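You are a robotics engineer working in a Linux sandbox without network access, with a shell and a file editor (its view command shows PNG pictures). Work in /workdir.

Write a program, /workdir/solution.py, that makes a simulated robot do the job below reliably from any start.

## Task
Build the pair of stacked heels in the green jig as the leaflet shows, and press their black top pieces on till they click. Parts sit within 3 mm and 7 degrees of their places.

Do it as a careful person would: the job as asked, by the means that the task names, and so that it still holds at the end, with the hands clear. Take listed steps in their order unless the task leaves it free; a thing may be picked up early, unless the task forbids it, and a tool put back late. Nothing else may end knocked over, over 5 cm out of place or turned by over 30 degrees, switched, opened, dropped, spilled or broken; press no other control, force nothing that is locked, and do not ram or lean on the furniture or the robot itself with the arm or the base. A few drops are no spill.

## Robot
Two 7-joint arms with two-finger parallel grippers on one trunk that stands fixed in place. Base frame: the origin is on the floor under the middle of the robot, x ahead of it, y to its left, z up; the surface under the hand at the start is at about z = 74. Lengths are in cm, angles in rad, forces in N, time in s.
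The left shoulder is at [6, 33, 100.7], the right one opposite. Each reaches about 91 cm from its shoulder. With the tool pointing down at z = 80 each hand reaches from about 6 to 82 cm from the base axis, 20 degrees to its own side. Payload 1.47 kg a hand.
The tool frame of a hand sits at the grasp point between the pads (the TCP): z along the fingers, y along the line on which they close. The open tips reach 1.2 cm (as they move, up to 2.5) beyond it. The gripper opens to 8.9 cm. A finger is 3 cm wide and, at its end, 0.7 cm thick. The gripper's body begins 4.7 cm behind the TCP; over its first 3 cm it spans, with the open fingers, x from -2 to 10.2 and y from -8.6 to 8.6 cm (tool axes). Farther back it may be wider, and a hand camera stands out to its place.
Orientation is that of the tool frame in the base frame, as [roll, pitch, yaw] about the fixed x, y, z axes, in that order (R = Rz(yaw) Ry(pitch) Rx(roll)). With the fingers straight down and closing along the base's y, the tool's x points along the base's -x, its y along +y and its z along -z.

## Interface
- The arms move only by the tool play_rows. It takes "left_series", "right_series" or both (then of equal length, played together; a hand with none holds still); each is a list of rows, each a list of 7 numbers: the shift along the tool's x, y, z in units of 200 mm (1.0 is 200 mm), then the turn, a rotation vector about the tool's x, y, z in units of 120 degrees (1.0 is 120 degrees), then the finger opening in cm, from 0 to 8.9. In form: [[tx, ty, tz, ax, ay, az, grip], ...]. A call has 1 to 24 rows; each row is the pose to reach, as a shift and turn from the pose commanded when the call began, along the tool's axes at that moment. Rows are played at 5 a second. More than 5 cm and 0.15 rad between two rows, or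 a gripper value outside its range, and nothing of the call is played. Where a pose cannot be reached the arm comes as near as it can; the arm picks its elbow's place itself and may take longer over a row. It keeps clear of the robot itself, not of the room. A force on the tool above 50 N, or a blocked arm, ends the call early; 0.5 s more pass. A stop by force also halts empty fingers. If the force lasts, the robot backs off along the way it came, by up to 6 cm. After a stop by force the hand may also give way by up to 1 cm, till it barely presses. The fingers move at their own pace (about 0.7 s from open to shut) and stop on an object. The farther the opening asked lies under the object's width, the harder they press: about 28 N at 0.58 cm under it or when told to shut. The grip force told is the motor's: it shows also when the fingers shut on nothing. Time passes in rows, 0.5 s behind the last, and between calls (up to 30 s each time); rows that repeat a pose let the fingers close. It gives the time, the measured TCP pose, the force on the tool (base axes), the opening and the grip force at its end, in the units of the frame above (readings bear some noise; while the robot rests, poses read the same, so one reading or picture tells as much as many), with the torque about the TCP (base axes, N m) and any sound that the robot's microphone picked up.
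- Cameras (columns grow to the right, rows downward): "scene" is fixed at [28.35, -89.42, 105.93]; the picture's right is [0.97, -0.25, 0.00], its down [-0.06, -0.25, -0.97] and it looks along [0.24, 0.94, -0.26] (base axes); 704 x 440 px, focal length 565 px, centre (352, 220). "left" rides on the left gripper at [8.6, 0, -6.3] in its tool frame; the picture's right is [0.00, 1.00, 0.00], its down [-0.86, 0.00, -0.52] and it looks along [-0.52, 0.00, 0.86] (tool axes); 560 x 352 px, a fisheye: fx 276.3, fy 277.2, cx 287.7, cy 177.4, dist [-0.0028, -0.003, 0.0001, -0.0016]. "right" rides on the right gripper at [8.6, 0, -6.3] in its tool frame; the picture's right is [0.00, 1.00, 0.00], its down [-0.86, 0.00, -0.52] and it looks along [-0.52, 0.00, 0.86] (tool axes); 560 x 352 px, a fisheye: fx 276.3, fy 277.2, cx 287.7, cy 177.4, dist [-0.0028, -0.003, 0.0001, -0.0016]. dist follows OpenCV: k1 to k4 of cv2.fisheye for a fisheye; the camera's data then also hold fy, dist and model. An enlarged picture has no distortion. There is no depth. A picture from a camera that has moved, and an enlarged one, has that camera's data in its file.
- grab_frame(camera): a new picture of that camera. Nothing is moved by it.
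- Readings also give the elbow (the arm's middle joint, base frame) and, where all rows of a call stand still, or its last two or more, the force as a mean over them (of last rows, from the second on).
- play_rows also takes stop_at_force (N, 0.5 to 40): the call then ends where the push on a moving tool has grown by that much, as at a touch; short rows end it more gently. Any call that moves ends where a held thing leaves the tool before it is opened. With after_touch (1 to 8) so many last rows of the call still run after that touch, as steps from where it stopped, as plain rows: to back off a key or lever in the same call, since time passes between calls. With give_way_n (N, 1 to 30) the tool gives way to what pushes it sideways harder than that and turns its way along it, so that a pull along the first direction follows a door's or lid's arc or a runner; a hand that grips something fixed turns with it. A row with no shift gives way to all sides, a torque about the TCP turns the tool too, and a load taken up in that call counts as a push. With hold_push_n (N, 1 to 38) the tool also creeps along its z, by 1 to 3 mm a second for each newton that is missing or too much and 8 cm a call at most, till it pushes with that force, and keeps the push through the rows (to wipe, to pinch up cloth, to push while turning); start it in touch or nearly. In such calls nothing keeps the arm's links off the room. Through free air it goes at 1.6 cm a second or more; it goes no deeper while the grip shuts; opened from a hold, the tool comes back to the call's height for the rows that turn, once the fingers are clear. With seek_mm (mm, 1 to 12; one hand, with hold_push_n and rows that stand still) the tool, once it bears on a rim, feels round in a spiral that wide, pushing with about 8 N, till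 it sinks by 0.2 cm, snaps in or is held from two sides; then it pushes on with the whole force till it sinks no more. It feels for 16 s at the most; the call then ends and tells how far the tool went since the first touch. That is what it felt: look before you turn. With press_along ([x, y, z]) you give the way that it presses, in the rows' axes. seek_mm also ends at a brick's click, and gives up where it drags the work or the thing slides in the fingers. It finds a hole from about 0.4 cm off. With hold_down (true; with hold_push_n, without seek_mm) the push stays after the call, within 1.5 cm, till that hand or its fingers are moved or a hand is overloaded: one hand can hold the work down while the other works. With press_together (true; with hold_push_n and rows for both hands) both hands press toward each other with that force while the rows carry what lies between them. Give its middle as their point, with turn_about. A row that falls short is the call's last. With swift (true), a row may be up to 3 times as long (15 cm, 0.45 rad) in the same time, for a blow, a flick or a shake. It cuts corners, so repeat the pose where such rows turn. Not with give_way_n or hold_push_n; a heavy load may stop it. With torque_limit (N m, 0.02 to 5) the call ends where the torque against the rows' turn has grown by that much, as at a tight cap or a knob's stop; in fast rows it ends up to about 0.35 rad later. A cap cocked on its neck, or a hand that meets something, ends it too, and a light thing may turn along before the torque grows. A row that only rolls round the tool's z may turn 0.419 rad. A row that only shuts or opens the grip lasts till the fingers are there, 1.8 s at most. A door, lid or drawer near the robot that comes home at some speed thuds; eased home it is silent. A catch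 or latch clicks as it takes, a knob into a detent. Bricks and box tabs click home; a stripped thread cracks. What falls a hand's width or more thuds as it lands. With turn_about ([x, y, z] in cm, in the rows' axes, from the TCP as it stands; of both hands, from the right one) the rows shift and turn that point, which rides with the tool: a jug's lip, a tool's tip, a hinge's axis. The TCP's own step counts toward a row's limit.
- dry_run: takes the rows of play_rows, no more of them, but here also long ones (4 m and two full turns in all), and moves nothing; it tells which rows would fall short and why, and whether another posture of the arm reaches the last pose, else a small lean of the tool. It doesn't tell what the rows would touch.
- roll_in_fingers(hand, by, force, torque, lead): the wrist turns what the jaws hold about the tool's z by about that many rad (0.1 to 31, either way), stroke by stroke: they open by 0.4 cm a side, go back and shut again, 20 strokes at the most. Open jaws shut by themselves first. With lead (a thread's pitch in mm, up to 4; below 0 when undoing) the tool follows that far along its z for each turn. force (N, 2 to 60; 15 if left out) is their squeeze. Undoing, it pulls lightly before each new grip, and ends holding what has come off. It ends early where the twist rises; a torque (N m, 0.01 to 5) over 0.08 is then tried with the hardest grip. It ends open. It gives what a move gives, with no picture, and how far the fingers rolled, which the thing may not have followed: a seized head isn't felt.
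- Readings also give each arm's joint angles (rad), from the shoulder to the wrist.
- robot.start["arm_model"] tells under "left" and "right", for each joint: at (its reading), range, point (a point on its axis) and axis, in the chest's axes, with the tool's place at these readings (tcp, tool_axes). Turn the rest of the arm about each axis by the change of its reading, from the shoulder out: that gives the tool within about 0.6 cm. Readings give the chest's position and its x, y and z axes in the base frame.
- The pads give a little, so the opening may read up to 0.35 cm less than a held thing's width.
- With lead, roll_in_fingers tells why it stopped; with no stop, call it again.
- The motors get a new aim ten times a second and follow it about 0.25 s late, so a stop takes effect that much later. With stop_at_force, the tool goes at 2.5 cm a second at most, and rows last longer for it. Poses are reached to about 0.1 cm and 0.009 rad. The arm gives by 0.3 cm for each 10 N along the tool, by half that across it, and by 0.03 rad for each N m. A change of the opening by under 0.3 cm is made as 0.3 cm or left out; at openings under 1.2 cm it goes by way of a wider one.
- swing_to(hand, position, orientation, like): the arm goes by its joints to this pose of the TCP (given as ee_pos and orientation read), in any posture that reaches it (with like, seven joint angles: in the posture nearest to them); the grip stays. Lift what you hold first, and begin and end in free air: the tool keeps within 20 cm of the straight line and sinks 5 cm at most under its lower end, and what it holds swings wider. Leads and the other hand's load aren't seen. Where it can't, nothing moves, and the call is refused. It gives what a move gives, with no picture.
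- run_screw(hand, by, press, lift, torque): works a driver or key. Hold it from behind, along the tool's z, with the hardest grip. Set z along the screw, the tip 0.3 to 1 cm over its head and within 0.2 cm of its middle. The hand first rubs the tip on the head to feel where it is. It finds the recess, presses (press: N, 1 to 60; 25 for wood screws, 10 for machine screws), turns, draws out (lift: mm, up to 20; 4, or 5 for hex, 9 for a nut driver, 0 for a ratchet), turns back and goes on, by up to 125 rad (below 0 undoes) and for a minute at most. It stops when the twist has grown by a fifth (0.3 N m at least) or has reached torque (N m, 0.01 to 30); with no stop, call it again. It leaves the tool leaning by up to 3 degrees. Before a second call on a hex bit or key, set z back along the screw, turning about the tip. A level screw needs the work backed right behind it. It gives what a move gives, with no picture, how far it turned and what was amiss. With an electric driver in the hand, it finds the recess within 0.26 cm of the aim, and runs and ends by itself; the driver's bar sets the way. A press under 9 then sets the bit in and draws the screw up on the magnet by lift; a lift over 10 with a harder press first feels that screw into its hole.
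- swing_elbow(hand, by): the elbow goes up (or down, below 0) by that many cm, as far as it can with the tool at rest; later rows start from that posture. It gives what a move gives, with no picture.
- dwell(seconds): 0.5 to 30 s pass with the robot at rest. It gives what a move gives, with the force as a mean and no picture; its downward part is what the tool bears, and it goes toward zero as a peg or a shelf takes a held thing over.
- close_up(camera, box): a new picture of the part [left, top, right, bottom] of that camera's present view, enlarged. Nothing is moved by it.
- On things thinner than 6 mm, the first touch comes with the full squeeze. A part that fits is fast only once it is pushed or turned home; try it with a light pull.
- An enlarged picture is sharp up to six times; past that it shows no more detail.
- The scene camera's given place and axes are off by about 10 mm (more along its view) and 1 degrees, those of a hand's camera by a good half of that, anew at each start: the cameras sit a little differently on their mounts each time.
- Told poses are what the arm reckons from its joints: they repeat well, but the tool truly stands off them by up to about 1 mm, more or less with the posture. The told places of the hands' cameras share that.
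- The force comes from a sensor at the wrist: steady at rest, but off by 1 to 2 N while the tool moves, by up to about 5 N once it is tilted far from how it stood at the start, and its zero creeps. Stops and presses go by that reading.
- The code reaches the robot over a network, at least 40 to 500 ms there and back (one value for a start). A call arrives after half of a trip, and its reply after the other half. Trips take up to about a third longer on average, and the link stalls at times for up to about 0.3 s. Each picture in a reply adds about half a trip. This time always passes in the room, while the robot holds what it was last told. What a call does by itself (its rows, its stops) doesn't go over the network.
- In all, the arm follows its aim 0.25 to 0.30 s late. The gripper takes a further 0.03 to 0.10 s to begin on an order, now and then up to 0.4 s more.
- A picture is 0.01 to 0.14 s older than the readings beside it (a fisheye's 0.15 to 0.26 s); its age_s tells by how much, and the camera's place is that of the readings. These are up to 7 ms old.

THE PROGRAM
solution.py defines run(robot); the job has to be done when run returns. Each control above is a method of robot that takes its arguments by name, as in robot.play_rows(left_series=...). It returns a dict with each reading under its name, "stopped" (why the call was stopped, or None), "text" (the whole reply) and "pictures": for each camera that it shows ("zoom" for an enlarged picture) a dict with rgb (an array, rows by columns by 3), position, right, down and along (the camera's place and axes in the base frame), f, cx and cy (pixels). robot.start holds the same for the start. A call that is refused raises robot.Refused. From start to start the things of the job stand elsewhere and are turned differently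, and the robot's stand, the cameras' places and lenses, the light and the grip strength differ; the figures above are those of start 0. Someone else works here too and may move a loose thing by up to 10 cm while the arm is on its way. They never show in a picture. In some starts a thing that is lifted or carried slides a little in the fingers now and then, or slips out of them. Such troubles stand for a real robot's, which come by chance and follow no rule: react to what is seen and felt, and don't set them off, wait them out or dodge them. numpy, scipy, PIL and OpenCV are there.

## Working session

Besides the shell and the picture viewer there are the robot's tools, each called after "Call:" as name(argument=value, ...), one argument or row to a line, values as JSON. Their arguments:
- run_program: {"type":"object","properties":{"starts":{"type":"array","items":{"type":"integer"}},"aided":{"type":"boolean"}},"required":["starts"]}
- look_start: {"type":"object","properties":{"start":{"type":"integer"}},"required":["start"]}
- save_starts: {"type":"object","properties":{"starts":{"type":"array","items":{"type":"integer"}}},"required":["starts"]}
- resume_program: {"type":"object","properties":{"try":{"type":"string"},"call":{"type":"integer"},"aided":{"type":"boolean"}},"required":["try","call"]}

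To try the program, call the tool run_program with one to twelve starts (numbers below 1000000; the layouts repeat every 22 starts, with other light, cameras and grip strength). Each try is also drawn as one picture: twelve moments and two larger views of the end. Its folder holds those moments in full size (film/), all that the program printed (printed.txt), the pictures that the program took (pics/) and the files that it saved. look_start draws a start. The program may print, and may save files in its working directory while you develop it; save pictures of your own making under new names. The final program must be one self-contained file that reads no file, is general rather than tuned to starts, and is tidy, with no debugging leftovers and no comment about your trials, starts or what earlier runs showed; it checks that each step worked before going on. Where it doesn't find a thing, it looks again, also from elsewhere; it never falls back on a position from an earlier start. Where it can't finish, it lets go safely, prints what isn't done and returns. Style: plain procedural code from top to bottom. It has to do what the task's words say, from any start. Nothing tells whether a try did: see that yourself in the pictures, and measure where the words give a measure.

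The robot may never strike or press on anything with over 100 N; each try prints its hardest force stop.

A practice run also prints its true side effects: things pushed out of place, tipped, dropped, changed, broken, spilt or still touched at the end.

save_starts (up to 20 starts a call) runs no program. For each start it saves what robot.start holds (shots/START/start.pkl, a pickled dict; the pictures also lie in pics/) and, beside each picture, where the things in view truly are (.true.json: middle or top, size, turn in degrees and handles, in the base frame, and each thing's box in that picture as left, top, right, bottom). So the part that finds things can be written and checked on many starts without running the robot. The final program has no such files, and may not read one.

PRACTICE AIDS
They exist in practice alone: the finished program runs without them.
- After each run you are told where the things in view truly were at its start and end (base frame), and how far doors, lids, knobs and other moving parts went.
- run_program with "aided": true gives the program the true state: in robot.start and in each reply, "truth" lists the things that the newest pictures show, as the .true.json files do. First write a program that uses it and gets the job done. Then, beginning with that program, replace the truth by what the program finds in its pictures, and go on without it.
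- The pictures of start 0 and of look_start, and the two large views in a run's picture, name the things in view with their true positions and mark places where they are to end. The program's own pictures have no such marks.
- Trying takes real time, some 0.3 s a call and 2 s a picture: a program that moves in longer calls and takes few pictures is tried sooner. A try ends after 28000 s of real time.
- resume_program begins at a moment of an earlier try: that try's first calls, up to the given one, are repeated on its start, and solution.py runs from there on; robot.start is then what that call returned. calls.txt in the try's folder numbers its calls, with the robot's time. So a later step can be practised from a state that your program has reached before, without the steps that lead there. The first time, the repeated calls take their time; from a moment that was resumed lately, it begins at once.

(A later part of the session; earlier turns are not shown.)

```bash
cd /workdir; cat dev/p3_move.py dev/p4_survey.py
```

```text
# ---------------------------------------------------------------- moving
def ask(control, **arguments):
    """Call one of the robot's controls and keep what it reports."""
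    try:
        reply = getattr(world['robot'], control)(**arguments)
    except world['robot'].Refused as refusal:
        raise Trouble('%s was refused: %s' % (control, refusal))
    if 'left_ee_pos' in reply:
        world['reading'] = reply
    if any(line.startswith('heard:') and ('snap' in line or 'click' in line) for line in reply['text'].splitlines()):
        world['click'] = True
    return reply


def tool_now(hand):
    T = np.eye(4)
    T[:3, :3] = Rotation.from_euler('xyz', world['reading'][hand + '_orientation']).as_matrix()
    T[:3, 3] = world['reading'][hand + '_ee_pos']
    return T


def gap_now(hand):
    return world['reading'][hand + '_finger_gap']


def push_now(hand):
    """How hard the tool presses down."""
    return world['reading'][hand + '_contact_force'][2]


def load_of(hand):
    return world['load'] if world['load'] and world['load']['hand'] == hand else None


def stretch(hand, tool):
    """How far the wrist has to be from the shoulder for a tool pose, and how far it has to twist."""
    x, y, z = tool[:3, :3].T @ (apply(tool, (0, 0, -WRIST_BACK)) - world['shoulder'][hand])
    return np.hypot(np.hypot(x, y) - WRIST_ASIDE, z), np.arctan2(y, x)


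def reachable(hand, *tools):
    return all(20 < length <= ARM_REACH and abs(twist) <= MAX_TWIST
               for length, twist in (stretch(hand, tool) for tool in tools))


def bearing(hand, point):
    """The direction in which the arm reaches out for a point."""
    x, y = point[:2] - world['shoulder'][hand][:2]
    return np.arctan2(y, x)


def finger_points(gap):
    """Points on the outside of the fingers, in the tool's frame."""
    outline = ((1.5, 0, 0), (1.5, 0.7, 0), (1.0, 1.3, 0.9), (1.5, 0, 1.3), (1.5, 0.7, 1.3), (1.5, 0, 2.6),
               (1.5, 0.7, 2.6), (1.0, 1.3, 2.6), (1.5, 1.8, 4.2), (0.8, 3.0, 5.8), (0.8, 4.3, 7.5))
    x, y, z = np.array(outline).T
    return np.vstack([np.c_[a * x, b * (gap / 2 + y), tip_length(gap) - z]
                      for a in (-1, -0.5, 0, 0.5, 1) for b in (-1, 1)])


# Points on the gripper's body, the camera and the wrist, in the tool's frame.
PALM = np.array([*product((-2, 0, 2), np.linspace(-5, 5, 9), (-4.7,)),
                 *product((7, 8.6, 10.2), (-2, 0, 2), (-4.7, -7.5)),
                 *product((-6.3, -4), (-2, 0, 2), (-8, -12)),
                 *product((-4.5, 4.5), (-4, 0, 4), (-15, -20, -25))])


def room_for(hand, tool, gap, things):
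    """The least distance from the hand at a pose to some things and the leaflet.

    The fingers may graze what is under them."""
    twist = stretch(hand, tool)[1]
    wrist = apply(tool, (-WRIST_ASIDE * np.cos(twist), -WRIST_ASIDE * np.sin(twist), -WRIST_BACK))
    bulk = np.vstack([apply(tool, PALM), wrist + [(x, y, -6) for x in (-4, 0, 4) for y in (-4, 0, 4)]])
    points = np.vstack([apply(raised(tool, 0.3), finger_points(gap)), bulk])
    if points[:, 2].min() < BENCH + 0.15:
        return 0.0
    room = min(before_leaflet(points).min() - 1, bulk[:, 2].min() - BENCH - 0.5)
    return min([room] + [outside(kind, T, points).min() for kind, T in things if apart(T, tool) < 35])


def play(hand, tools, **options):
    """Pass through tool poses, one a row. Gives the last reply.

    Rows count from the commanded pose, which no reading tells: it is tracked in world['aim']."""
    for first in range(0, len(tools), 24):
        batch = tools[first:first + 24]
        rows = [[float(v) for v in (*step[:3, 3] / 20, *turn_of(step) / np.radians(120), world['grip'][hand])]
                for step in inverse(world['aim'][hand]) @ np.array(batch)]
        reply = ask('play_rows', **{hand + '_series': rows}, **options)
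        off = inverse(batch[-1]) @ tool_now(hand)
        share = 1 if reply['stopped'] else max(0.25, 1 - 0.07 / (np.linalg.norm(off[:3, 3]) + 1e-9))
        world['aim'][hand] = batch[-1] @ pose(share * off[:3, 3], share * turn_of(off))
        load = load_of(hand)
        if load and (gap_now(hand) < load['width'] - 0.55 or 'left the tool' in str(reply['stopped'])):
            let_go(load)
            raise Trouble('a %s slipped out of the fingers' % NAME[load['kind']])
        if reply['stopped']:
            break
    return reply


def leg(start, goal, pace, turn=None):
    """Evenly spaced poses after start up to goal, turning about the vertical by turn."""
    turn = wrap(azimuth_of(goal) - azimuth_of(start)) if turn is None else turn
    rest = turn_of(inverse(start) @ pose(turn=-turn * UP) @ goal)
    shift = goal[:3, 3] - start[:3, 3]
    count = int(max(1, np.ceil(np.linalg.norm(shift) / pace), np.ceil(np.hypot(turn, np.linalg.norm(rest)) / 0.12)))
    tools = []
    for t in np.arange(1, count + 1) / count:
        tools.append(pose(turn=t * turn * UP) @ start @ pose(turn=t * rest))
        tools[-1][:3, 3] = start[:3, 3] + t * shift
    return tools


def through(hand, stages, **options):
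    """Go along straight lines; stages: the pose that each ends at, and the length of its rows."""
    tools = [world['aim'][hand]]
    for goal, pace in stages:
        tools += leg(tools[-1], goal, pace)
    return play(hand, tools[1:] + tools[-1:], **options)


def short_of(hand, tool):
    """How far the fingertips are from where a tool pose would have them."""
    return np.linalg.norm(apply(tool_now(hand), (0, 0, 2)) - apply(tool, (0, 0, 2)))


def set_grip(hand, opening):
    world['grip'][hand] = float(np.clip(opening, 0, OPEN))
    play(hand, [world['aim'][hand]] * 3)


def rise(hand):
    aim = world['aim'][hand]
    through(hand, [(raised(aim, 1.5), 0.5), (drawn_in(hand, lifted(hand, raised(aim, 5))), 1.5)])


def let_go(move):
    """Open the fingers and rise from the thing."""
    hand = move['hand']
    world['load'], world['last spot'] = None, tool_now(hand)[:3, 3]
    set_grip(hand, move['width'] + move['spare'])
    rise(hand)


def body_of(hand):
    """Points on the outside of the hand and its load, in the tool's frame."""
    load = load_of(hand)
    if load:
        return np.vstack([finger_points(load['width']), PALM, corners(load['kind'], inverse(load['grasp']))])
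    return np.vstack([finger_points(world['grip'][hand]), PALM])


def drawn_in(hand, tool):
    """The pose, pulled toward the shoulder till it is in reach and clear of the leaflet."""
    body = body_of(hand)
    for _ in range(200):
        if stretch(hand, tool)[0] <= ARM_REACH + 0.1 and before_leaflet(apply(tool, body)).min() > 0.5:
            break
        tool = pose(-0.3 * heading(bearing(hand, tool[:3, 3]))) @ tool
    return tool


def lifted(hand, tool):
    """The pose, raised till the hand and its load are over the tops of all things."""
    return raised(tool, max(0, BENCH + CARRY - apply(tool, body_of(hand))[:, 2].min()))


def cross_to(hand, goal):
    """Go up, over the tops of all things and down to a pose. Tells whether the hand got there."""
    start = world['aim'][hand]
    last_joint = SIDE[hand] * world['reading'][hand + '_joint angles'][6]
    twist = last_joint + wrap(stretch(hand, start)[1] - last_joint)
    about = stretch(hand, goal)[1] - twist + bearing(hand, goal[:3, 3]) - bearing(hand, start[:3, 3])
    turn = about + wrap(azimuth_of(goal) - azimuth_of(start) - about)
    over_start, over_goal = lifted(hand, start), lifted(hand, goal)
    way = leg(start, over_start, 1.0)
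    way += [drawn_in(hand, lifted(hand, tool)) for tool in leg(over_start, over_goal, 3.0, turn)]
    through(hand, [(tool, 4.0) for tool in way] + [(goal, 1.5)])
    return short_of(hand, goal) < 0.8


def wrist_flipped(hand):
    return world['reading'][hand + '_joint angles'][5] < 0


def cramped(hand):
    """Whether the two upright shoulder joints have wound up against each other, or the wrist has flipped."""
    joints = world['reading'][hand + '_joint angles']
    return abs(joints[0] - joints[2]) > 1.6 or wrist_flipped(hand)


def park(hand):
    """Go to the hand's own side of the bench and unwind the arm there."""
    spot = (58, 50 * SIDE[hand], BENCH + (16 if load_of(hand) else 24))
    cross_to(hand, drawn_in(hand, tool_pose(spot, 0.3 * SIDE[hand])))
    if cramped(hand):
        reading = world['reading']
        try:
            ask('swing_to', hand=hand, position=list(reading[hand + '_ee_pos']),
                orientation=list(reading[hand + '_orientation']), like=[-0.3, 0.3, 0.0, 1.8, 0.0, 1.3, 0.0])
        except Trouble:
            return
        world['aim'][hand] = tool_now(hand)


def travel(hand, goal):
    """Cross to a pose; where the arm's posture does not allow that, by way of its parking place."""
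    if not cross_to(hand, goal) or wrist_flipped(hand):
        park(hand)
        if not cross_to(hand, goal):
            raise Trouble('the %s hand did not get where it was sent' % hand)


def take_turn(hand):
    """Clear the other hand out of the way and make this one ready."""
    if world['busy'] not in (None, hand):
        park(world['busy'])
    world['busy'] = hand
    if cramped(hand):
        park(hand)


def aimed_at(point, azimuth, lean, distance):
    """The tool pose whose camera has a point in the middle of its picture."""
    sight = np.array([-np.sin(CAMERA_TILT), 0, np.cos(CAMERA_TILT)])
    return tool_pose(point, azimuth, lean, CAMERA_AT + distance * sight)


def look_at(hand, point, turn, lean, distance):
    """Point the camera at something, turned by turn from the way that the arm reaches out."""
    point = np.array(point, float)
    cross_to(hand, drawn_in(hand, lifted(hand, aimed_at(point, bearing(hand, point) + turn, lean, distance))))


def vantage(hand, tool, points, backs):
    """A pose above tool and back from it by one of some lengths, from which the camera sees most of the points."""
    load, best = load_of(hand), None
    for back in backs:
        trial = drawn_in(hand, lifted(hand, pose(-back * heading(azimuth_of(tool))) @ tool))
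        blocks = finger_blocks(trial, load['width'] if load else world['grip'][hand])
        blocks += [block_of(load['kind'], trial @ inverse(load['grasp']))] if load else []
        share = in_sight(view_from(hand, trial), points, blocks).mean()
        if best is None or share > best[0] + 0.15:
            best = share, trial
    return best[1]


# ---------------------------------------------------------------- survey and calibration
def survey_spots(hand, shift=0.0):
    """Points from above which the camera covers this hand's half of the bench."""
    return [np.array([x + shift, SIDE[hand] * (y - shift), BENCH]) for x, y in ((45, 40), (45, 12), (70, 12), (70, 40))]


def view_down(hand, point, distance):
    """A wide picture from straight above a point, with the fingers out of the way."""
    world['grip'][hand] = OPEN
    travel(hand, drawn_in(hand, aimed_at(point, 0.5 * bearing(hand, point), CAMERA_TILT, distance)))
    return wide_view(hand)


def adjust_mount(hand, sightings, jig):
    """Fit the camera's true place on the hand, and the jig's pose, to all views of the jig."""
    def unpack(state):
        return pose(state[:3], state[3:6]), flat(*state[6:10])

    mount = world['mount'][hand]
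    state = np.r_[mount[:3, 3], turn_of(mount), jig[:3, 3], yaw_of(jig), np.zeros(3 * len(sightings))]
    sets = []
    for view, T in sightings:
        seen = eye_of(view) @ T
        edges = edges_near(view, 'jig', seen, 0.12, ())
        misses, weights = edge_misses(view, edges, seen, 0.05)
        at = (project(view, apply(seen, edges['points'])) * edges['across']).sum(1)
        sets.append((view, edges, at + misses * edges['scale'], np.sqrt(weights)))

    def errors(state):
        mount, jig = unpack(state)
        parts = [state[:3] / 1.5, state[3:6] / 0.03, [(state[8] - BENCH - HEIGHT['jig']) / 0.02], state[10:] / 0.02]
        for (view, edges, found, weights), slack in zip(sets, state[10:].reshape(-1, 3)):
            at = (project(view, apply(jig, edges['points']) + slack, view['told'] @ mount) * edges['across']).sum(1)
            parts.append((at - found) * weights / 1.5)
        return np.concatenate(parts)

    return unpack(least_squares(errors, state, x_scale='jac').x)


def calibrate(hand, views):
    """Look at the jig from several sides to learn how the camera really sits on the hand. Gives the jig's pose."""
    sightings, jig = [], world['jig']
    for view in views:
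        T, support = find_jig(view)
        if support > 0.5:
            sightings.append((view, inverse(eye_of(view)) @ T))
    if sightings:
        world['mount'][hand], jig = adjust_mount(hand, sightings, jig)
    take_turn(hand)
    near = min((apply(jig, (x, 0, 0)) for x in (-3, 3)), key=lambda p: np.linalg.norm(p - world['shoulder'][hand]))
    for turn, lean, distance in ((140, 0, 24), (70, 0, 18), (0, 30, 15), (0, 10, 24), (-70, 0, 18), (-140, 0, 18)):
        look_at(hand, near, np.radians(turn), np.radians(lean), distance)
        view = close_view(hand, apply(jig, [(x, y, 0) for x in (-9, 9) for y in (-6, 6)]))
        T, support = search([view], 'jig', scatter([jig], 2.4, 0.3), (1, 1, 1, 0.02, 0.02, 0.05), 0.8)
        if support > 0.5:
            sightings.append((view, inverse(eye_of(view)) @ T))
            world['mount'][hand], jig = adjust_mount(hand, sightings, jig)
    if len(sightings) < 4:
        raise Trouble('the %s camera could not be calibrated on the jig' % hand)
    return jig


def remember(view, found):
    """Bring the list of loose things up to date with what was found in a wide picture."""
    for thing in found:
        if thing['support'] < 0.48 or in_sight(view, outline_of(thing['kind'], thing['T'])).mean() < 0.9:
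            continue
        same = [old for old in world['things'] if old['kind'] != 'dowel' and apart(old['T'], thing['T']) < 3
                and (old['kind'] == thing['kind'] or abs(old['T'][2, 3] - thing['T'][2, 3]) < 0.7)]
        if all(old['worth'] < thing['worth'] if old['kind'] == thing['kind'] else old['support'] < thing['support']
               for old in same):
            world['things'] = [old for old in world['things'] if not any(old is one for one in same)] + [thing]


def survey():
    """Find the jig, calibrate both cameras on it, and list the leaflet and the parts."""
    views = {hand: [] for hand in HANDS}
    for shift in (0, 6):
        for hand in HANDS:
            take_turn(hand)
            views[hand] += [view_down(hand, spot, 38) for spot in survey_spots(hand, shift)]
        jig, support = best_of(find_jig(view) for hand in HANDS for view in views[hand])
        if support > 0.5:
            break
    else:
        raise Trouble('the jig was not found')
    world['jig'] = flat(*jig[:2, 3], BENCH + HEIGHT['jig'], yaw_of(jig))
    both = views['left'] + views['right']
    world['leaflet'] = find_leaflet(both)
    world['jigs'] = {hand: calibrate(hand, views[hand]) for hand in HANDS[::-1]}
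    world['jig'] = world['jigs']['left']
    for view in both:
        del view['map'], view['names']
    world['leaflet'] = find_leaflet(both)
    for view in both:
        remember(view, find_things(view))
```

```bash
cd /workdir; cat dev/p5_plan.py dev/p9_main.py; cat dev/dbg.py; cat dev/build.sh dev/final.sh dev/p.sh
```

```text
# ---------------------------------------------------------------- what is where
def loose(kind):
    """The poses of the things of a kind that wait on the bench."""
    poses = [thing['T'] for thing in world['things'] if thing['kind'] == kind]
    return poses + [T for thing in world['things'] for T in thing['dowels'] if kind == 'dowel']


def forget(kind, T):
    """Take a thing off the list of loose things."""
    def elsewhere(other):
        return np.linalg.norm(middle_of(kind, other) - middle_of(kind, T)) > 1.5

    world['things'] = [thing for thing in world['things'] if thing['kind'] != kind or elsewhere(thing['T'])]
    for thing in world['things'] if kind == 'dowel' else ():
        thing['dowels'] = [dowel for dowel in thing['dowels'] if elsewhere(dowel)]


def enlist(kind, T, support):
    """Put a part on the list of loose things."""
    forget(kind, T)
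    world['things'].append(dict(kind=kind, T=T, support=support, worth=support / 15, dowels=[]))


def places(kind, hand=None):
    """Where the parts of a kind belong in the finished pair; for a hand, as its own calibration has it."""
    if kind == 'dowel':
        return [seat @ pose((*hole, HEIGHT[kind] - DOWEL_SUNK)) for seat in places('seat', hand) for hole in HOLES]
    level = sum(HEIGHT[below] for below in LAYERS[:LAYERS.index(kind) + 1]) - POCKET_DEPTH
    return [(world['jigs'][hand] if hand else world['jig']) @ pose((x, 0, level)) for x in POCKETS]


def open_places(kind):
    return [k for k in range(COUNT[kind]) if (kind, k) not in world['built']]


def lacking(kind):
    return len(loose(kind)) < len(open_places(kind))


def obstacles():
    """The kinds and poses of all known things."""
    things = [(kind, T) for kind in (*STEPS, 'holder') for T in loose(kind)] + [('jig', world['jig'])]
    return things + [(kind, places(kind)[k]) for kind, k in world['built']]


# ---------------------------------------------------------------- choosing a grasp
# A way to hold a thing gives the tool's pose in the thing's frame (grasp), the width between the pads and
# how much wider they open (spare). A move adds the hand, the start, the goal and the number of the place.
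UNFIT = 1000.0                     # the cost of what cannot be done
DOWEL_TURNS = np.radians([s * a for a in (22, 45, 68, 90, 112, 135, 158) for s in (-1, 1)])


def layer_grasps(kind, rough):
    """Ways to pinch a layer, best from its flat face to its back."""
    sides = [(0, 0.0), (np.pi / 2, 0.6)]
    rim = np.vstack([FOOTPRINT[kind][0], [(s * 0.925 * RADIUS[kind], -BREAST) for s in (-1, 1)]])
    if rough:
        sides += [(s * np.arctan2(*np.abs(rim[-1])), 2.0) for s in (-1, 1)]
    clear = 0.2 + (POCKET_DEPTH if kind == 'seat' and not rough else 0)
    leans = (0, 10, 20, 30, 40, 50) if rough else (0, 10, 20)
    ways = []
    for (side, cost), flip, lean, spare in product(sides, (0, np.pi), leans, (1.6, 0.8)):
        across = rim @ heading(side + flip + np.pi / 2)[:2]
        corner = (heading(side + flip + np.pi / 2) * (across.max() + across.min()) / 2
                  - heading(side + flip) * 1.5 * max(0, 1 - lean / 35) + UP * (clear - HEIGHT[kind]))
        tool = tool_pose(corner, side + flip, np.radians(lean), (-1.5, 0, tip_length(np.ptp(across))))
        ways.append(dict(grasp=tool, width=np.ptp(across), spare=spare, cost=cost + lean / 12 + 3 * (1.6 - spare)))
    return ways


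def edge_grasps(kind, T):
    """Ways to pinch across its width, from above, a layer that stands on its edge at T."""
    rim, tip, ways = outline_of(kind, T @ pose(-HEIGHT[kind] / 2 * UP)), tip_length(2 * RADIUS[kind]), []
    for flip, lean, aside, spare in product((0, np.pi), (0, 20, 40), (0, -1, 1), (1.6, 0.8)):
        tool = tool_pose(middle_of(kind, T), np.arctan2(T[1, 2], T[0, 2]) + flip, np.radians(lean), (aside, 0, tip - 1))
        x, y, z = apply(inverse(tool), rim).T
        across = y[(np.abs(x) < 1.5) & (z < tip)]
        ways.append(dict(grasp=inverse(T) @ tool @ pose((0, (across.max() + across.min()) / 2, 0)),
                         width=np.ptp(across), spare=spare, cost=lean / 12 + abs(aside) + 3 * (1.6 - spare)))
    return ways


def dowel_grasps(fallen, rough):
    """Ways to pinch a dowel. A fallen one is taken with the fingers' corners, leaning, so that it can be stood up."""
    width, length = 2 * DOWEL_RADIUS, HEIGHT['dowel']
    tip = tip_length(width)
    if not fallen:
        return [dict(grasp=tool_pose((0, 0, -0.9), 0, np.radians(lean), (0.4, 0, tip - 0.9)),
                     width=width, spare=1.2, cost=lean / 12) for lean in (0, 10, 20, 30, 40)]
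    if not rough:
        return [dict(grasp=tool_pose((-DOWEL_RADIUS, 0, -1.2), 0, np.radians(lean), (-1.5, 0, tip)),
                     width=width, spare=1.2, cost=cost) for lean, cost in ((-32, 0), (-40, 1))]
    level = pose((0.05 - DOWEL_RADIUS, 0, -length / 2), (0, np.pi / 2, 0))
    by_sides = [dict(grasp=level @ tool_pose((along, 0, 0), 0, np.radians(lean), (-1.5, 0, tip)),
                     width=width, spare=1.0, cost=lean / 12 + abs(along + 1) / 2)
                for lean, along in (*product((0,), (-1.5, 0.3, -3.3, 1.3, -4.3)), *product((25, 45), (0, 1.5)))]
    by_ends = [dict(grasp=level @ tool_pose((0, 0, 0), np.pi / 2, np.radians(lean), (aside, 0, tip_length(length))),
                    width=length, spare=1.0, cost=2 + abs(aside) + lean / 12)
               for lean, aside in ((0, 0), (0, -1.3), (0, 1.3), (12, -1.5), (28, -1.5), (45, -1.5))]
    return by_sides + by_ends


def grasps_for(kind, T, rough=False):
    """Ways to hold a thing that lies at T. The rough ones do only to move it to a better spot."""
    if on_edge(kind, T):
        return edge_grasps(kind, T) if rough else []
    return dowel_grasps(has_fallen(kind, T), rough) if kind == 'dowel' else layer_grasps(kind, rough)


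def aspects(kind, T):
    """The poses that come to the same as T."""
    if has_fallen(kind, T):
        return [T, T @ pose((0, 0, -HEIGHT[kind]), (np.pi, 0, 0))]
    return [T @ pose(turn=turn * UP) for turn in DOWEL_TURNS] if kind == 'dowel' else [T]


def strain(hand, kind, poses, way, things):
    """The cost of having a thing in a grasp at the best of some poses that come to the same, and that pose."""
    middle, best = middle_of(kind, poses[0]), (UNFIT, poses[0])
    others = [(other, T) for other, T in things if other == 'jig'
              or np.linalg.norm((middle_of(other, T) - middle)[:2]) > (0.5 if kind == 'dowel' else 1.3)]
    for T in poses:
        tool = T @ way['grasp']
        if reachable(hand, tool, raised(tool, 6)):
            room = min(room_for(hand, tool, way['width'] + spare, others) for spare in (0, way['spare']))
            length, twist = stretch(hand, tool)
            cost = 0.5 / max(min(room, 2), 0.1) + 0.15 * abs(twist) + 0.2 * max(0, length - ARM_REACH + 3)
            cost += 3 * sum(np.abs(tool - failed).max() < 0.4 for failed in world['failed'])
            if room > 0.15 and cost < best[0]:
                best = cost, T
    return best


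def moves_from(kind, start, numbers):
    """The cheapest move of a thing to each of some places."""
    things, goals = obstacles(), places(kind)
    moves = [dict(cost=UNFIT, kind=kind, start=start, place=k) for k in numbers]
    for hand, way in product(HANDS, grasps_for(kind, start)):
        pick, turned = strain(hand, kind, aspects(kind, start), way, things)
        for move in moves:
            if way['cost'] + pick < move['cost']:
                rest, goal = strain(hand, kind, aspects(kind, goals[move['place']]), way, things)
                if way['cost'] + pick + rest < move['cost']:
                    move.update(way, cost=way['cost'] + pick + rest, hand=hand, start=turned, goal=goal)
    return moves


def perch(kind, T):
    """How high a loose thing lies on the jig or on a heel; zero if it is elsewhere."""
    middle = middle_of(kind, T)
    return middle[2] - BENCH if beside('jig', world['jig'], middle[None])[0] < 0 else 0.0


def share_out(kind):
    """One move for each open place that a loose thing can be spared for.

    What has fallen onto other things comes first, from the top down; then the cheapest move."""
    table = [moves_from(kind, start, open_places(kind)) for start in loose(kind)]
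    if not table or not table[0]:
        return []
    pairs = zip(*linear_sum_assignment([[move['cost'] for move in row] for row in table]))
    return sorted((table[i][j] for i, j in pairs), key=lambda move: (-perch(kind, move['start']), move['cost']))


def resting(kind, T, spot):
    """A thing as it would rest on the bench at a spot, facing the way it does at T."""
    if has_fallen(kind, T):
        return lying((*spot[:2], BENCH + DOWEL_RADIUS), np.arctan2(T[1, 2], T[0, 2]))
    return flat(*spot[:2], BENCH + HEIGHT[kind], yaw_of(T))


def settled(kind, T):
    """A measured pose, made level if the thing seems to rest on the bench."""
    rest = resting(kind, T, middle_of(kind, T))
    level = tilt_of(inverse(rest) @ T) < 0.06 and abs(middle_of(kind, T)[2] - middle_of(kind, rest)[2]) < 0.35
    return rest if level else T


def let_down(move):
    """How the load is best let go on the bench, at the base's origin. One taken on edge is tipped, to fall flat."""
    kind, held = move['kind'], inverse(move['grasp'])
    if not on_edge(kind, move['start']):
        return resting(kind, move['start'], (0, 0))
    tools = [tool_pose((0, 0, 0), 0, lean) for lean in np.arange(-0.3, 1, 0.05)]
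    tool = max(tools, key=lambda T: abs((T @ held)[2, 2]))
    lowest = apply(tool, np.vstack([finger_points(move['width']), outline_of(kind, held)]))[:, 2].min()
    return raised(tool @ held, BENCH + 0.1 - lowest)


def free_spots(move, rest=None):
    """Poses on the bare bench at which a hand can set down what it takes in a move, the handiest first.

    rest is how the thing would stand at the base's origin, if not as it did before."""
    hand, kind, things = move['hand'], move['kind'], obstacles()
    rest = let_down(move) if rest is None else rest
    spots = np.array([(x, y, BENCH) for x in np.arange(34, 64, 3) for y in np.arange(-42, 43, 3)], float)
    free = np.min([beside(other, T, spots) if tilt_of(T) < 0.4
                   else np.linalg.norm(spots - middle_of(other, T), axis=1) - 3 for other, T in things], axis=0)
    handy = np.hypot(spots[:, 0] - 46, spots[:, 1]) + 10 * np.maximum(0, 7 - free)
    for k, turn in product([k for k in np.argsort(handy) if free[k] > 5][:60], (0, 0.7, -0.7, 1.57, -1.57)):
        goal = flat(*spots[k, :2], 0, bearing(hand, spots[k]) + turn - azimuth_of(rest @ move['grasp'])) @ rest
        if strain(hand, kind, [goal], move, things)[0] < UNFIT and stretch(hand, goal @ move['grasp'])[0] > 30:
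            yield goal


def move_nearer(kind, start, will_do):
    """A move that lays a thing on a free spot where its pose will do; None if there is none."""
    things = obstacles()
    picks = [(*strain(hand, kind, aspects(kind, start), way, things), hand, way)
             for hand in HANDS for way in grasps_for(kind, start, rough=True)]
    for cost, turned, hand, way in sorted(picks, key=lambda pick: pick[0] + pick[3]['cost'])[:3]:
        move = dict(way, cost=cost, kind=kind, hand=hand, start=turned, place=None)
        for goal in islice(free_spots(move), 25) if cost < UNFIT else ():
            if on_edge(kind, start) or will_do(goal):
                return dict(move, goal=goal)
    return None


def first_leg(move):
    """The move itself or, where no hand can make it, one that brings its part to a better spot; None if neither."""
    if move['cost'] < UNFIT:
        return move
    return move_nearer(move['kind'], move['start'],
                       lambda goal: moves_from(move['kind'], goal, [move['place']])[0]['cost'] < UNFIT)


def turning_moves(kind, start):
    """Two moves that turn a layer over: stand it on its flat face, take it from behind, lay it down. Or none."""
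    width, things = 2 * RADIUS[kind], obstacles()
    way = dict(grasp=tool_pose((0, -0.2, 0.1 - HEIGHT[kind]), -np.pi / 2, np.radians(55), (-1.5, 0, tip_length(width))),
               width=width, spare=1.2, cost=0, kind=kind, place=None)
    for hand in HANDS:
        first = dict(way, hand=hand, start=start)
        if strain(hand, kind, [start], way, things)[0] >= UNFIT:
            continue
        stands = free_spots(first, pose((0, 0, BENCH + BREAST), (np.pi / 2, 0, 0)))
        for standing, other in product(islice(stands, 40), HANDS):
            second = dict(way, hand=other, start=standing @ pose((0, 0, -HEIGHT[kind]), (0, np.pi, 0)))
            if strain(other, kind, [second['start']], way, things)[0] < UNFIT:
                for goal in free_spots(second, flat(0, 0, BENCH + HEIGHT[kind], 0)):
                    return [dict(first, goal=standing), dict(second, goal=goal)]
    return []


# ---------------------------------------------------------------- looking for a lost part
def could_be_there(kind, T):
    """Whether a part at T would be clear of the bench and of the things that are known."""
    middle = middle_of(kind, T)
    clear = [np.linalg.norm(middle_of(other, at) - middle) > 0.6 if other == 'dowel'
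             else outside(other, at, middle[None])[0] > 0.05 for other, at in obstacles()]
    return all(clear) and corners(kind, T)[:, 2].min() > BENCH - 0.6


def identify(kind, above, views, spot):
    """The best pose for a stray part at a spot, and its support."""
    known, best = obstacles(), (None, 0.0)
    for view in views:
        view['blocks'] += [block_of(other, T, -0.1) for other, T in known if apart(T, pose(spot)) < 20]
    for T, support in stray_dowels(views, spot, known) if kind == 'dowel' else stray_layers(above, views, kind, spot):
        if support > best[1] and could_be_there(kind, T):
            best = T, support
        if best[1] > 0.68:
            break
    return best


def examine(hand, kind, above, spot):
    """Look at a spot from two sides, and list a stray part that shows there."""
    middle, views = along_sight(above, spot, BENCH + 3.5), []
    for turn in (-0.9, 0.9):
        look_at(hand, middle, turn, 0, 22)
        views.append(close_view(hand, middle + list(product((-5, 5), (-5, 5), (-3.5, 3.5)))))
    T, support = identify(kind, above, views, spot)
    if support > 0.57:
        enlist(kind, settled(kind, T), support)


def hunt(hand, kind, spot, distance):
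    """Look down at a spot, and examine whatever may be a stray part there. Gives the picture."""
    above = view_down(hand, spot, distance)
    found = find_things(above)
    remember(above, [thing for thing in found if thing['kind'] != kind])
    for thing in world['things']:
        if thing['kind'] == 'holder' and kind == 'dowel' and apart(thing['T'], pose(spot)) < 15:
            thing['dowels'] = dowels_in(close_view(hand, corners('holder', thing['T'], 1.0)), thing['T'])
    for stray in stray_spots(above, kind, obstacles())[:3]:
        if lacking(kind):
            examine(hand, kind, above, stray)
    if lacking(kind):
        remember(above, found)
    return above


def look_for(kind):
    """Find the parts that are lacking: round where the hand last worked, in their places, on the whole bench."""
    hand, last = world['busy'], np.r_[world['last spot'][:2], BENCH]
    above = hunt(hand, kind, last, 30)
    for k in open_places(kind) if kind == world['step'] else ():
        place = places(kind)[k]
        there = [T for T in loose(kind) if np.linalg.norm(middle_of(kind, T) - middle_of(kind, place)) < 0.5]
        if there or lacking(kind) and apart(place, pose(last)) < 10:
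            look_at(hand, middle_of(kind, place), 0, 0, 18)
            if sits(hand, kind, k):
                forget(kind, place)
                world['built'].append((kind, k))
    pale = [T for other, T in obstacles() if kind == 'dowel' and other in ('holder', 'seat', 'tan')]
    for T in sorted(pale, key=lambda T: apart(T, pose(last))):
        if lacking(kind) and apart(T, pose(last)) < 15:
            examine(hand, kind, above, T[:3, 3] - UP)
    for shift, side in product((0, 6), sorted(HANDS, key=lambda side: side != hand)):
        for spot in sorted(survey_spots(side, shift), key=lambda spot: np.linalg.norm(spot - last)):
            if lacking(kind):
                take_turn(side)
                hunt(side, kind, spot, 36)
    if lacking(kind):
        raise Trouble('a %s cannot be found' % NAME[kind])


# ---------------------------------------------------------------- the job
def advance(kind):
    """Do the next thing that the parts of a kind need; tells whether there was any.

    Before their step has come, that is only to bring nearer those that no hand can take straight to the jig."""
    if world['load']:
        set_aside(world['load'])
    if lacking(kind):
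        look_for(kind)
    for k in range(COUNT['top']):
        if ('top', k) in world['built'] and k not in world['pressed']:
            press(k)
    moves = [move for move in share_out(kind) if kind == world['step'] or move['cost'] >= UNFIT]
    if not moves:
        return False
    move = next(filter(None, map(first_leg, moves)), None)
    if move is None:
        world['last spot'] = middle_of(kind, moves[0]['start'])
        forget(kind, moves[0]['start'])
        raise Trouble('a %s cannot be reached' % NAME[kind])
    take(move)
    if move['place'] is None:
        lay_down(move, move['goal'])
    elif world['load']:
        put(move)
    return True


def persist(kind, tries):
    """Go on with the parts of a kind till they need nothing more or too much has gone wrong. Gives the last trouble."""
    for _ in range(tries + 3 * COUNT[kind]):
        try:
            if not advance(kind):
                return None
        except Trouble as trouble:
            print('Trouble: %s.' % trouble)
            tries -= 1
            if tries == 0:
                return trouble
    return Trouble('the %s step does not come to an end' % NAME[kind])


def build():
    """Survey the bench, bring the far layers within reach, and go through the leaflet's steps."""
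    survey()
    for kind in LAYERS:
        persist(kind, 2)
    for kind in STEPS:
        world['step'] = kind
        trouble = persist(kind, 12)
        if trouble:
            raise trouble


def finish():
    """Put down what is still held and move both hands clear."""
    try:
        if world['load']:
            set_aside(world['load'])
        if world['busy']:
            park(world['busy'])
    except Trouble as trouble:
        print('While clearing the hands: %s.' % trouble)


def run(robot):
    """Do the job, and say what is left undone."""
    start = robot.start
    chest, axes = np.array(start['chest position']), np.array(start['chest axes'])
    world.update(robot=robot, reading=start, leaflet=None, busy='right', step=None, load=None, click=False,
                 things=[], built=[], pressed=[], failed=[], lens={},
                 grip=dict.fromkeys(HANDS, OPEN), mount={hand: np.eye(4) for hand in HANDS},
                 shoulder={hand: chest + np.array(start['arm_model'][hand]['point'][0]) @ axes for hand in HANDS})
    world['aim'] = {hand: tool_now(hand) for hand in HANDS}
    world['last spot'] = np.array([55.0, 0.0, BENCH])
    try:
        build()
    except Trouble as trouble:
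        print('Giving up: %s.' % trouble)
    finish()
    unplaced = ', '.join('%d x %s' % (len(open_places(kind)), NAME[kind]) for kind in STEPS if open_places(kind))
    unpressed = COUNT['top'] - len(world['pressed'])
    if unpressed:
        print('Not placed: %s. Top pieces not pressed on: %d.' % (unplaced or 'nothing', unpressed))
    else:
        print('Both heels are built and their top pieces have clicked on.')


# ======================= development wrapper =======================
import pickle as _pk, time as _tm, traceback as _tb, builtins as _bi
import warnings; warnings.filterwarnings('ignore', 'Gimbal')
np.set_printoptions(precision=2, suppress=True, linewidth=200)
_T0 = _tm.time(); _N = [0]; _VIEWS = []; _TRUTH = {}; _SAID = []
def log(*a):
    with open('log.txt', 'a') as f: _bi.print('[%d %.0f]' % (_N[0], world.get('reading', {}).get('time', 0)), *a, file=f)
def print(*a): log('PRINT', *a); _SAID.append('[%d] ' % _N[0] + ' '.join(map(str, a)))
def ps(T):
    return 'None' if T is None else '(%.2f %.2f %.2f | %.1f %.1f %.1f)' % (*T[:3, 3], *np.degrees(Rotation.from_matrix(T[:3, :3]).as_euler('xyz')))
_KNOWN = ('time', 'left', 'right', 'chest', 'truth')
class _Spy:
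    def __init__(s, r): s.r = r; s.start = r.start; s.Refused = r.Refused
    def __getattr__(s, name):
        def call(**kw):
            _N[0] += 1
            try: r = getattr(s.r, name)(**kw)
            except s.Refused as e: log('REFUSED', name, e); raise
            if name not in ('grab_frame', 'close_up'):
                h = 'left' if 'left_series' in kw or kw.get('hand') == 'left' else 'right'
                odd = [l.replace('the force on the tool changed by as much as was asked', 'touch')[:(30 if 'as was asked' in l else 160)] for l in r['text'].split('\n') if l and (not l.startswith(_KNOWN) or ' hand ' in l)]
                log('  .', name[:5], h[0], len(kw.get(h + '_series', [])), ' '.join('%s=%s' % (k[:4], v) for k, v in kw.items() if isinstance(v, (int, float))), r.get(h + '_ee_pos'), 'F', r.get(h + '_contact_force'), 'gap', r.get(h + '_finger_gap'), 'J', ' '.join('%.1f' % j for j in r.get(h + '_joint angles', [])), odd or '')
            if r.get('truth'): _TRUTH['last'] = r['truth']
            return r
        return call
def _t(t): return '%s%s y%s t%s' % (t['name'][5:9], t['centre'], t['yaw'], t['tilt'])
def truth_near(T, d=3):
    return ' '.join(_t(t) for t in sorted(_TRUTH.get('last', []), key=lambda t: t['centre'][2]) if np.hypot(*(np.array(t['centre'][:2]) - T[:2, 3])) < d)
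_mv = make_view
def make_view(picture, hand):
    v = _mv(picture, hand); v['n'] = _N[0]; v['fits'] = []; v['gap'] = gap_now(hand); v['mount'] = world['mount'].get(hand); v['truth'] = _TRUTH.get('last')
    _VIEWS.append({k: (list(x) if k == 'blocks' else x) for k, x in v.items() if k not in ('image', 'rgb')} | {'jpg': cv2.imencode('.jpg', v['rgb'], [cv2.IMWRITE_JPEG_QUALITY, 93, cv2.IMWRITE_JPEG_SAMPLING_FACTOR, cv2.IMWRITE_JPEG_SAMPLING_FACTOR_444])[1]}); return v
_fit = fit; _search = search; _depth = [0]; _LAST = []
def fit(views, kind, guess, spread, span=0.3, blocks=()):
    T, s = _fit(views, kind, guess, spread, span, blocks)
    if not _depth[0]:
        _LAST.append((kind, T, s))
        for view in views: view['fits'].append((kind, T, s, blocks, guess, eye_of(view)))
    return T, s
def search(views, kind, guesses, spread, step, keep=3):
    _depth[0] += 1
    T, s = _search(views, kind, guesses, spread, step, keep)
    _depth[0] -= 1
    _LAST.append((kind, T, s))
    for view in views: view['fits'].append((kind, T, s, (), guesses[len(guesses) // 2], eye_of(view)))
    return T, s
_fcb = fit_close_by
def fit_close_by(view, kind, guess, spread, blocks):
    _depth[0] += 1
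    T, s = _fcb(view, kind, guess, spread, blocks)
    _depth[0] -= 1
    _LAST.append((kind, T, s)); view['fits'].append((kind, T, s, blocks, guess, eye_of(view)))
    return T, s
def _wrap(name, before=None, after=None):
    f = globals()[name]
    def g(*a, **k):
        n = len(_LAST); state = before(*a, **k) if before else None; r = 'EXC'
        try: r = f(*a, **k); return r
        finally:
            if after: after(r, _LAST[n:], state, *a, **k)
    globals()[name] = g
def _sup(fits): return ' '.join('%s %.2f' % (f[0], f[2]) for f in fits)
_wrap('survey', after=lambda r, F, s: [log('mount', h, ps(world['mount'][h]), 'jig', ps(world.get('jigs', {}).get(h)), [t['kind'][:2] for t in world['things']]) for h in HANDS])
_wrap('take', before=lambda m: log('=====', m['kind'], m['hand'], m['place'], '%.1f' % m['cost'], ps(m['start']), ps(m['goal']), ps(m['grasp'])))
_wrap('find_again', after=lambda r, F, s, h, kind, T: log('again', _sup(F[-1:]), ps(F[-1][1]) if F else '', truth_near(T, 2.5)))
_wrap('measure_load', before=lambda v, m: m['grasp'], after=lambda r, F, g, v, m: log('load', ps(g @ inverse(m['grasp'])), _sup(F), ps(v['tool'] @ inverse(m['grasp'])), truth_near(v['tool'] @ inverse(m['grasp']), 1.0)))
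_wrap('measure_place', after=lambda r, F, s, v, m: log('place', _sup(F), *([ps(x) for x in r] if r != 'EXC' else []), 'cal', places(m['kind'], m['hand'])[m['place']][:2, 3]))
_wrap('feel_in', after=lambda r, F, s, m, mouth, end: log('feel', m['kind'], r, (tool_now(m['hand']) - end @ m['grasp'])[:3, 3]))
_wrap('sits', after=lambda r, F, s, h, kind, k: log('sits', r, _sup(F), ps(F[-1][1]) if F else '', truth_near(places(kind)[k], 1.0)))
_wrap('press', before=lambda k: log('===== press', k))
_wrap('look_for', before=lambda kind: log('===== look for', kind, world['last spot']))
_wrap('stray_spots', after=lambda r, F, s, v, kind, known: log('spots', [p[:2].round(1).tolist() for p in r] if r != 'EXC' else r, 'TRUTH', ' '.join(_t(t) for t in _TRUTH.get('last', []) if np.hypot(*(np.array(t['centre'][:2]) - world['last spot'][:2])) < 14 and t['name'][5:9] != ' hol')))
def _stray(r, F, s, hand, kind, above, spot):
    _EXAMS.append(dict(jig=world['jig'], kind=kind, above=above['n'], views=[v['n'] for v in _VIEWS[-2:]], spot=spot, known=s[0], truth=_TRUTH.get('last')))
    F = sorted(F, key=lambda f: -f[2]); new = loose(kind)[s[1]:] if kind != 'dowel' else [t['T'] for t in world['things'][-1:] if len(loose(kind)) > s[1]]
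    log('examine', spot[:2], ' '.join('%.2f' % f[2] for f in F[:5]), *((ps(new[0]), middle_of(kind, new[0]), truth_near(pose(middle_of(kind, new[0])), 1.5)) if new else ('none',)))
_EXAMS = []
_wrap('examine', before=lambda hand, kind, above, spot: (obstacles(), len(loose(kind))), after=_stray)
_wrap('upturned', after=lambda r, F, s, v, kind, T: F and log('upturned', kind, r, _sup(F)))
#FAULTS
_run = run
def run(robot):
    try:
        _run(_Spy(robot))
    except BaseException:
        log(_tb.format_exc()); _bi.print(_tb.format_exc()[-400:])
    log('real time', _tm.time() - _T0)
    _bi.print('\n'.join([x for x in _SAID if 'INJECTED' not in x][-7:]), '| injected', sum('INJECTED' in x for x in _SAID))
    _pk.dump(dict(views=_VIEWS, exams=_EXAMS,
                  world={k: x for k, x in world.items() if k not in ('robot', 'lens', 'reading')}), open('views.pkl', 'wb'))
#!/bin/bash
# build.sh [faults file]: the development build
cd /workdir/dev; cat p[1-9]_*.py > ../solution.py; sed "/^#FAULTS/r ${1:-/dev/null}" dbg.py >> ../solution.py; python3 -m py_compile ../solution.py && rm -rf ../__pycache__
#!/bin/bash
cd /workdir; cat dev/p[1-9]_*.py > solution.py; python3 -m py_compile solution.py && rm -rf __pycache__; md5sum solution.py
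p () 
{ 
    awk -v a=$2 -v b=$3 '{n=substr($1,2)+0} n>=a && n<=b' runs/$1/log.txt | sed 's/ J .*[0-9] \(\[\|$\)/ \1/' | cut -c1-${4:-190}
}
```

```bash
cd /workdir; ls runs | tr '\n' ' '; echo; grep -h " load " runs/0{15,16,17,18,19,20,22}_*/log.txt | grep " top 0" | cut -c1-170 | head -100
```

```text
002_start0 003_start0 004_start0 004_start1 004_start10 004_start11 004_start2 004_start3 004_start4 004_start5 004_start6 004_start7 004_start8 004_start9 005_start22 006_start1 006_start10 006_start11 007_start10 007_start3 008_start3 009_start0 009_start1 009_start10 009_start11 009_start2 009_start3 009_start4 009_start5 009_start6 009_start7 009_start8 009_start9 010_start0 011_start0 011_start11 011_start3 011_start9 012_start3 013_start3 014_start3 015_start0 015_start11 015_start3 015_start9 016_start23 016_start24 016_start26 016_start27 017_start25 017_start28 017_start29 017_start30 018_start31 018_start32 018_start33 018_start44 019_start45 019_start46 019_start49 019_start51 020_start47 020_start48 020_start50 020_start52 020_start53 020_start54 021_start52 022_start55 022_start66 022_start68 022_start72 023_start67 023_start69 023_start70 023_start71 024_start67 025_start67 026_start67 027_start67 
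[294 743] load (-0.11 0.02 0.04 | -0.1 -0.4 -0.3) top 0.80 (61.24 11.22 82.43 | -0.2 -0.1 -90.3) iece[61.0, 11.2, 81.9] y-90.0 t0
[331 844] load (-0.09 -0.05 0.06 | -0.3 0.5 -0.3) top 0.65 top 0.67 (61.16 -0.92 82.55 | -0.3 0.6 -90.3) iece[61.0, -1.0, 82.1] y-90.0 t1
[231 576] load (0.13 -0.04 -0.00 | -0.1 0.2 -0.1) top 0.77 (61.13 -26.22 82.51 | -0.2 0.1 -90.2) iece[60.9, -26.2, 82.0] y-90.0 t0
[264 659] load (0.01 -0.05 -0.08 | -0.1 0.3 -0.6) top 0.78 (60.43 -13.47 82.45 | -0.2 0.3 -90.7) iece[60.2, -13.5, 81.8] y-90.0 t0
[231 546] load (0.05 -0.02 0.03 | -0.1 -0.6 -0.5) top 0.81 (61.21 -4.08 82.45 | 0.0 -0.3 -90.4) iece[61.0, -4.0, 81.9] y-90.0 t0
[253 607] load (-0.00 0.01 0.00 | 0.0 -0.0 -0.3) top 0.75 (61.24 -26.03 82.54 | 0.0 0.3 -90.1) iece[60.9, -26.0, 82.0] y-90.0 t1
[272 673] load (0.08 0.05 0.03 | -0.1 -0.2 -0.1) top 0.76 (61.27 -9.15 82.49 | 0.1 -0.2 -90.0) iece[61.0, -9.2, 82.0] y-90.0 t0
[292 723] load (-0.09 -0.01 0.07 | -0.3 0.3 -0.0) top 0.74 (61.18 -10.95 82.48 | -0.3 0.3 -90.0) iece[60.9, -10.9, 82.0] y-90.0 t0
[392 1082] load (0.10 -0.02 -0.04 | -0.2 0.1 -0.0) top 0.66 top 0.67 (61.24 -11.29 82.43 | -0.2 0.2 -90.2) iece[61.1, -11.3, 81.9] y-90.0 t0
[418 1154] load (0.04 0.02 -0.01 | -0.3 0.4 0.8) top 0.68 top 0.65 (61.24 0.78 82.42 | -0.1 0.3 -89.0) iece[61.1, 0.8, 81.9] y-89.0 t0
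[473 1239] load (-0.04 -0.02 -0.03 | 0.0 -0.0 -0.6) top 0.68 top 0.67 (61.12 -13.93 82.43 | 0.1 -0.1 -90.8) iece[61.0, -13.9, 81.9] y-90.0 t1
[549 1456] load (-0.19 -0.05 -0.00 | -0.2 -0.6 0.0) top 0.67 top 0.69 (61.13 -15.78 82.46 | -0.1 -0.5 -90.0) iece[61.0, -15.7, 81.9] y-90.0 t0
[624 1671] load (-0.06 -0.05 -0.01 | -0.2 -0.4 -0.4) top 0.71 (61.17 -15.89 82.50 | -0.3 -0.7 -90.3) iece[61.1, -15.8, 81.9] y-90.0 t0
[350 861] load (-0.04 -0.08 0.01 | -0.2 -0.2 0.2) top 0.76 (61.10 11.07 82.45 | -0.2 -0.1 -89.6) iece[60.9, 11.0, 81.9] y-90.0 t0
[385 958] load (-0.03 -0.12 0.11 | 0.1 -0.0 0.2) top 0.81 (61.01 -0.90 82.59 | 0.1 -0.1 -89.6) iece[60.8, -0.9, 82.1] y-89.0 t0
[445 1338] load (-0.04 -0.17 -1.00 | -18.5 0.1 0.9) top 0.64 top 0.69 (56.04 -21.01 81.56 | -18.4 0.4 -89.2) iece[55.9, -21.1, 82.0] y-89.0 t1
[461 1369] load (-0.10 -0.04 -0.02 | -0.6 -0.8 0.5) top 0.61 top 0.64 (61.19 -13.95 82.47 | -0.5 -0.8 -89.7) iece[61.0, -14.0, 82.0] y-90.0 t1
[523 1558] load (-0.09 -0.03 0.04 | -0.2 -0.2 -0.4) top 0.77 (61.19 -16.04 82.58 | -0.0 -0.3 -90.5) iece[61.0, -16.1, 82.0] y-90.0 t0
[622 1943] load (-0.22 -0.07 -0.07 | 0.1 0.8 0.4) top 0.63 top 0.65 (61.18 -13.76 82.44 | 0.1 0.8 -89.5) iece[61.0, -13.9, 81.9] y-90.0 t0
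[711 2252] load (-0.12 0.00 -0.07 | 0.1 0.5 -0.1) top 0.67 top 0.61 (61.20 -25.91 82.39 | -0.1 0.4 -89.9) iece[61.0, -26.0, 81.9] y-90.0 t0
[417 1141] load (-0.14 -0.10 -0.08 | -0.5 0.3 0.4) top 0.77 (60.99 -10.79 82.46 | -0.8 0.6 -89.7) iece[60.8, -10.9, 81.9] y-90.0 t1
[490 1388] load (-0.08 -0.09 0.07 | -0.2 -1.3 0.2) top 0.78 (61.09 11.17 82.67 | -0.1 -1.4 -89.9) iece[60.9, 11.1, 82.2] y-89.0 t2
[412 1056] load (0.01 0.03 -0.01 | -0.0 0.5 -0.6) top 0.72 (61.11 -9.17 82.48 | 0.1 0.4 -90.5) iece[60.8, -9.2, 82.0] y-90.0 t1
[429 1095] load (0.04 0.03 0.04 | -0.0 -0.6 -0.3) top 0.82 (61.21 0.82 82.53 | 0.0 -0.6 -90.5) iece[61.0, 1.0, 82.0] y-90.0 t0
[490 1250] load (-0.04 0.04 -0.02 | -0.2 0.1 -0.4) top 0.78 (61.20 -21.14 82.47 | -0.2 0.2 -90.3) iece[60.9, -21.1, 82.0] y-90.0 t0
[231 546] load (0.13 -0.09 -0.02 | -0.2 -0.2 -0.1) top 0.79 (61.01 -4.25 82.48 | -0.3 -0.2 -90.2) iece[60.8, -4.2, 82.0] y-90.0 t0
[256 613] load (-0.03 -0.12 -0.04 | 0.2 -0.2 -0.3) top 0.69 top 0.65 (61.01 -26.02 82.43 | 0.2 -0.2 -90.3) iece[60.7, -25.9, 81.9] y-90.0 t0
[269 660] load (0.11 -0.09 0.02 | -0.3 0.0 0.1) top 0.79 (61.02 8.84 82.50 | -0.5 0.0 -89.8) iece[60.8, 8.9, 82.0] y-90.0 t1
[295 731] load (0.06 -0.09 -0.02 | -0.1 -0.1 -0.1) top 0.66 top 0.57 (60.98 10.85 82.42 | -0.3 -0.3 -90.2) iece[60.8, 10.8, 81.9] y-90.0 t1
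[246 602] load (-0.06 -0.03 0.06 | 0.0 -0.2 0.4) top 0.78 (66.13 -5.94 82.51 | 0.4 -0.2 -89.3) iece[65.9, -6.1, 82.1] y-90.0 t1
[272 675] load (-0.07 0.04 0.03 | -0.0 -0.2 0.1) top 0.71 (66.25 -3.94 82.50 | -0.1 -0.1 -90.2) iece[66.0, -4.0, 81.9] y-90.0 t0
[271 709] load (-0.05 -0.03 0.04 | -0.0 -0.4 0.5) top 0.65 top 0.62 (66.17 -20.94 82.60 | 0.2 -0.5 -89.7) iece[66.0, -21.0, 82.1] y-90.0 t1
[299 783] load (-0.09 -0.05 0.03 | -0.1 -0.6 0.2) top 0.68 top 0.57 (64.64 -7.89 82.45 | -0.2 -0.4 -90.0) iece[64.4, -8.0, 81.9] y-90.0 t1
[243 558] load (0.13 0.02 -0.01 | 0.1 0.2 -0.4) top 0.75 (61.19 -9.25 82.42 | 0.3 0.1 -90.5) iece[61.0, -9.4, 81.9] y-90.0 t1
[270 625] load (0.11 -0.03 0.01 | -0.3 -0.1 -0.3) top 0.75 (61.17 -11.18 82.50 | -0.2 -0.2 -90.2) iece[61.0, -11.3, 82.0] y-91.0 t0
[266 782] load (-0.11 -0.11 -0.08 | -0.0 0.3 -0.2) top 0.74 (61.11 -10.85 82.31 | -0.1 0.4 -90.4) iece[60.9, -11.0, 81.7] y-90.0 t0
[289 848] load (0.00 -0.09 0.08 | -0.0 -0.4 0.1) top 0.70 (61.07 1.06 82.59 | -0.3 -0.4 -89.8) iece[60.9, 1.0, 82.1] y-90.0 t1
[237 573] load (-0.13 -0.06 -0.00 | 0.0 -0.3 -0.0) top 0.73 (61.19 -25.80 82.49 | -0.1 -0.2 -90.0) iece[60.9, -25.9, 82.0] y-90.0 t0
[266 647] load (-0.05 0.02 -0.02 | 0.2 0.0 -0.3) top 0.75 (61.22 -25.91 82.51 | 0.0 0.0 -90.4) iece[60.9, -26.0, 82.0] y-90.0 t0
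[296 731] load (-0.13 -0.04 0.04 | -0.1 -0.1 0.0) top 0.83 (61.17 -3.79 82.57 | -0.2 -0.2 -89.9) iece[60.9, -3.9, 82.1] y-90.0 t0
[238 570] load (0.08 0.01 0.05 | -0.3 -0.5 -0.6) top 0.78 (61.22 10.98 82.53 | -0.4 -0.3 -90.4) iece[60.9, 11.0, 82.0] y-90.0 t1
[267 647] load (-0.03 0.05 0.04 | 0.1 0.3 -0.1) top 0.72 (61.28 1.07 82.48 | -0.3 0.3 -89.8) iece[61.0, 1.1, 82.0] y-90.0 t0
[294 717] load (0.00 0.01 0.01 | -0.3 -0.4 -0.1) top 0.83 (61.27 -0.97 82.50 | -0.4 -0.6 -90.0) iece[61.0, -0.9, 81.9] y-90.0 t0
[247 576] load (-0.05 -0.04 0.02 | -0.1 -0.1 0.3) top 0.68 top 0.64 (66.18 -20.87 82.56 | -0.1 -0.2 -90.0) iece[65.9, -20.9, 82.1] y-90.0 t0
[275 643] load (-0.03 0.02 0.04 | 0.2 -0.3 -0.3) top 0.75 (66.24 -20.89 82.53 | 0.0 -0.2 -90.2) iece[65.9, -20.9, 82.1] y-90.0 t0
[302 711] load (0.11 -0.05 -0.01 | -0.2 -0.4 0.1) top 0.83 (66.11 0.95 82.47 | 0.1 -0.3 -89.9) iece[65.9, 1.0, 81.9] y-90.0 t0
[260 606] load (0.05 -0.06 -0.05 | -0.2 -0.3 0.3) top 0.79 (66.03 -6.15 82.29 | -0.2 -0.6 -89.5) iece[65.8, -6.0, 81.7] y-90.0 t0
[289 678] load (-0.06 0.04 0.01 | 0.1 0.3 -0.6) top 0.69 top 0.57 (66.19 -16.04 82.54 | -0.1 0.1 -90.8) iece[65.9, -15.9, 82.0] y-90.0 t0
[318 750] load (-0.19 0.02 -0.24 | 1.4 -12.3 0.7) top 0.60 top 0.60 top 0.68 top 0.73 (66.12 -3.97 82.23 | 1.2 -12.3 -89.4) 
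[323 758] load (0.26 -0.03 0.20 | -0.8 12.5 -0.3) top 0.55 top 0.87 (63.50 -2.76 82.69 | -0.7 12.8 -90.3) iece[63.3, -2.6, 82.1] y-91.0 t13
```

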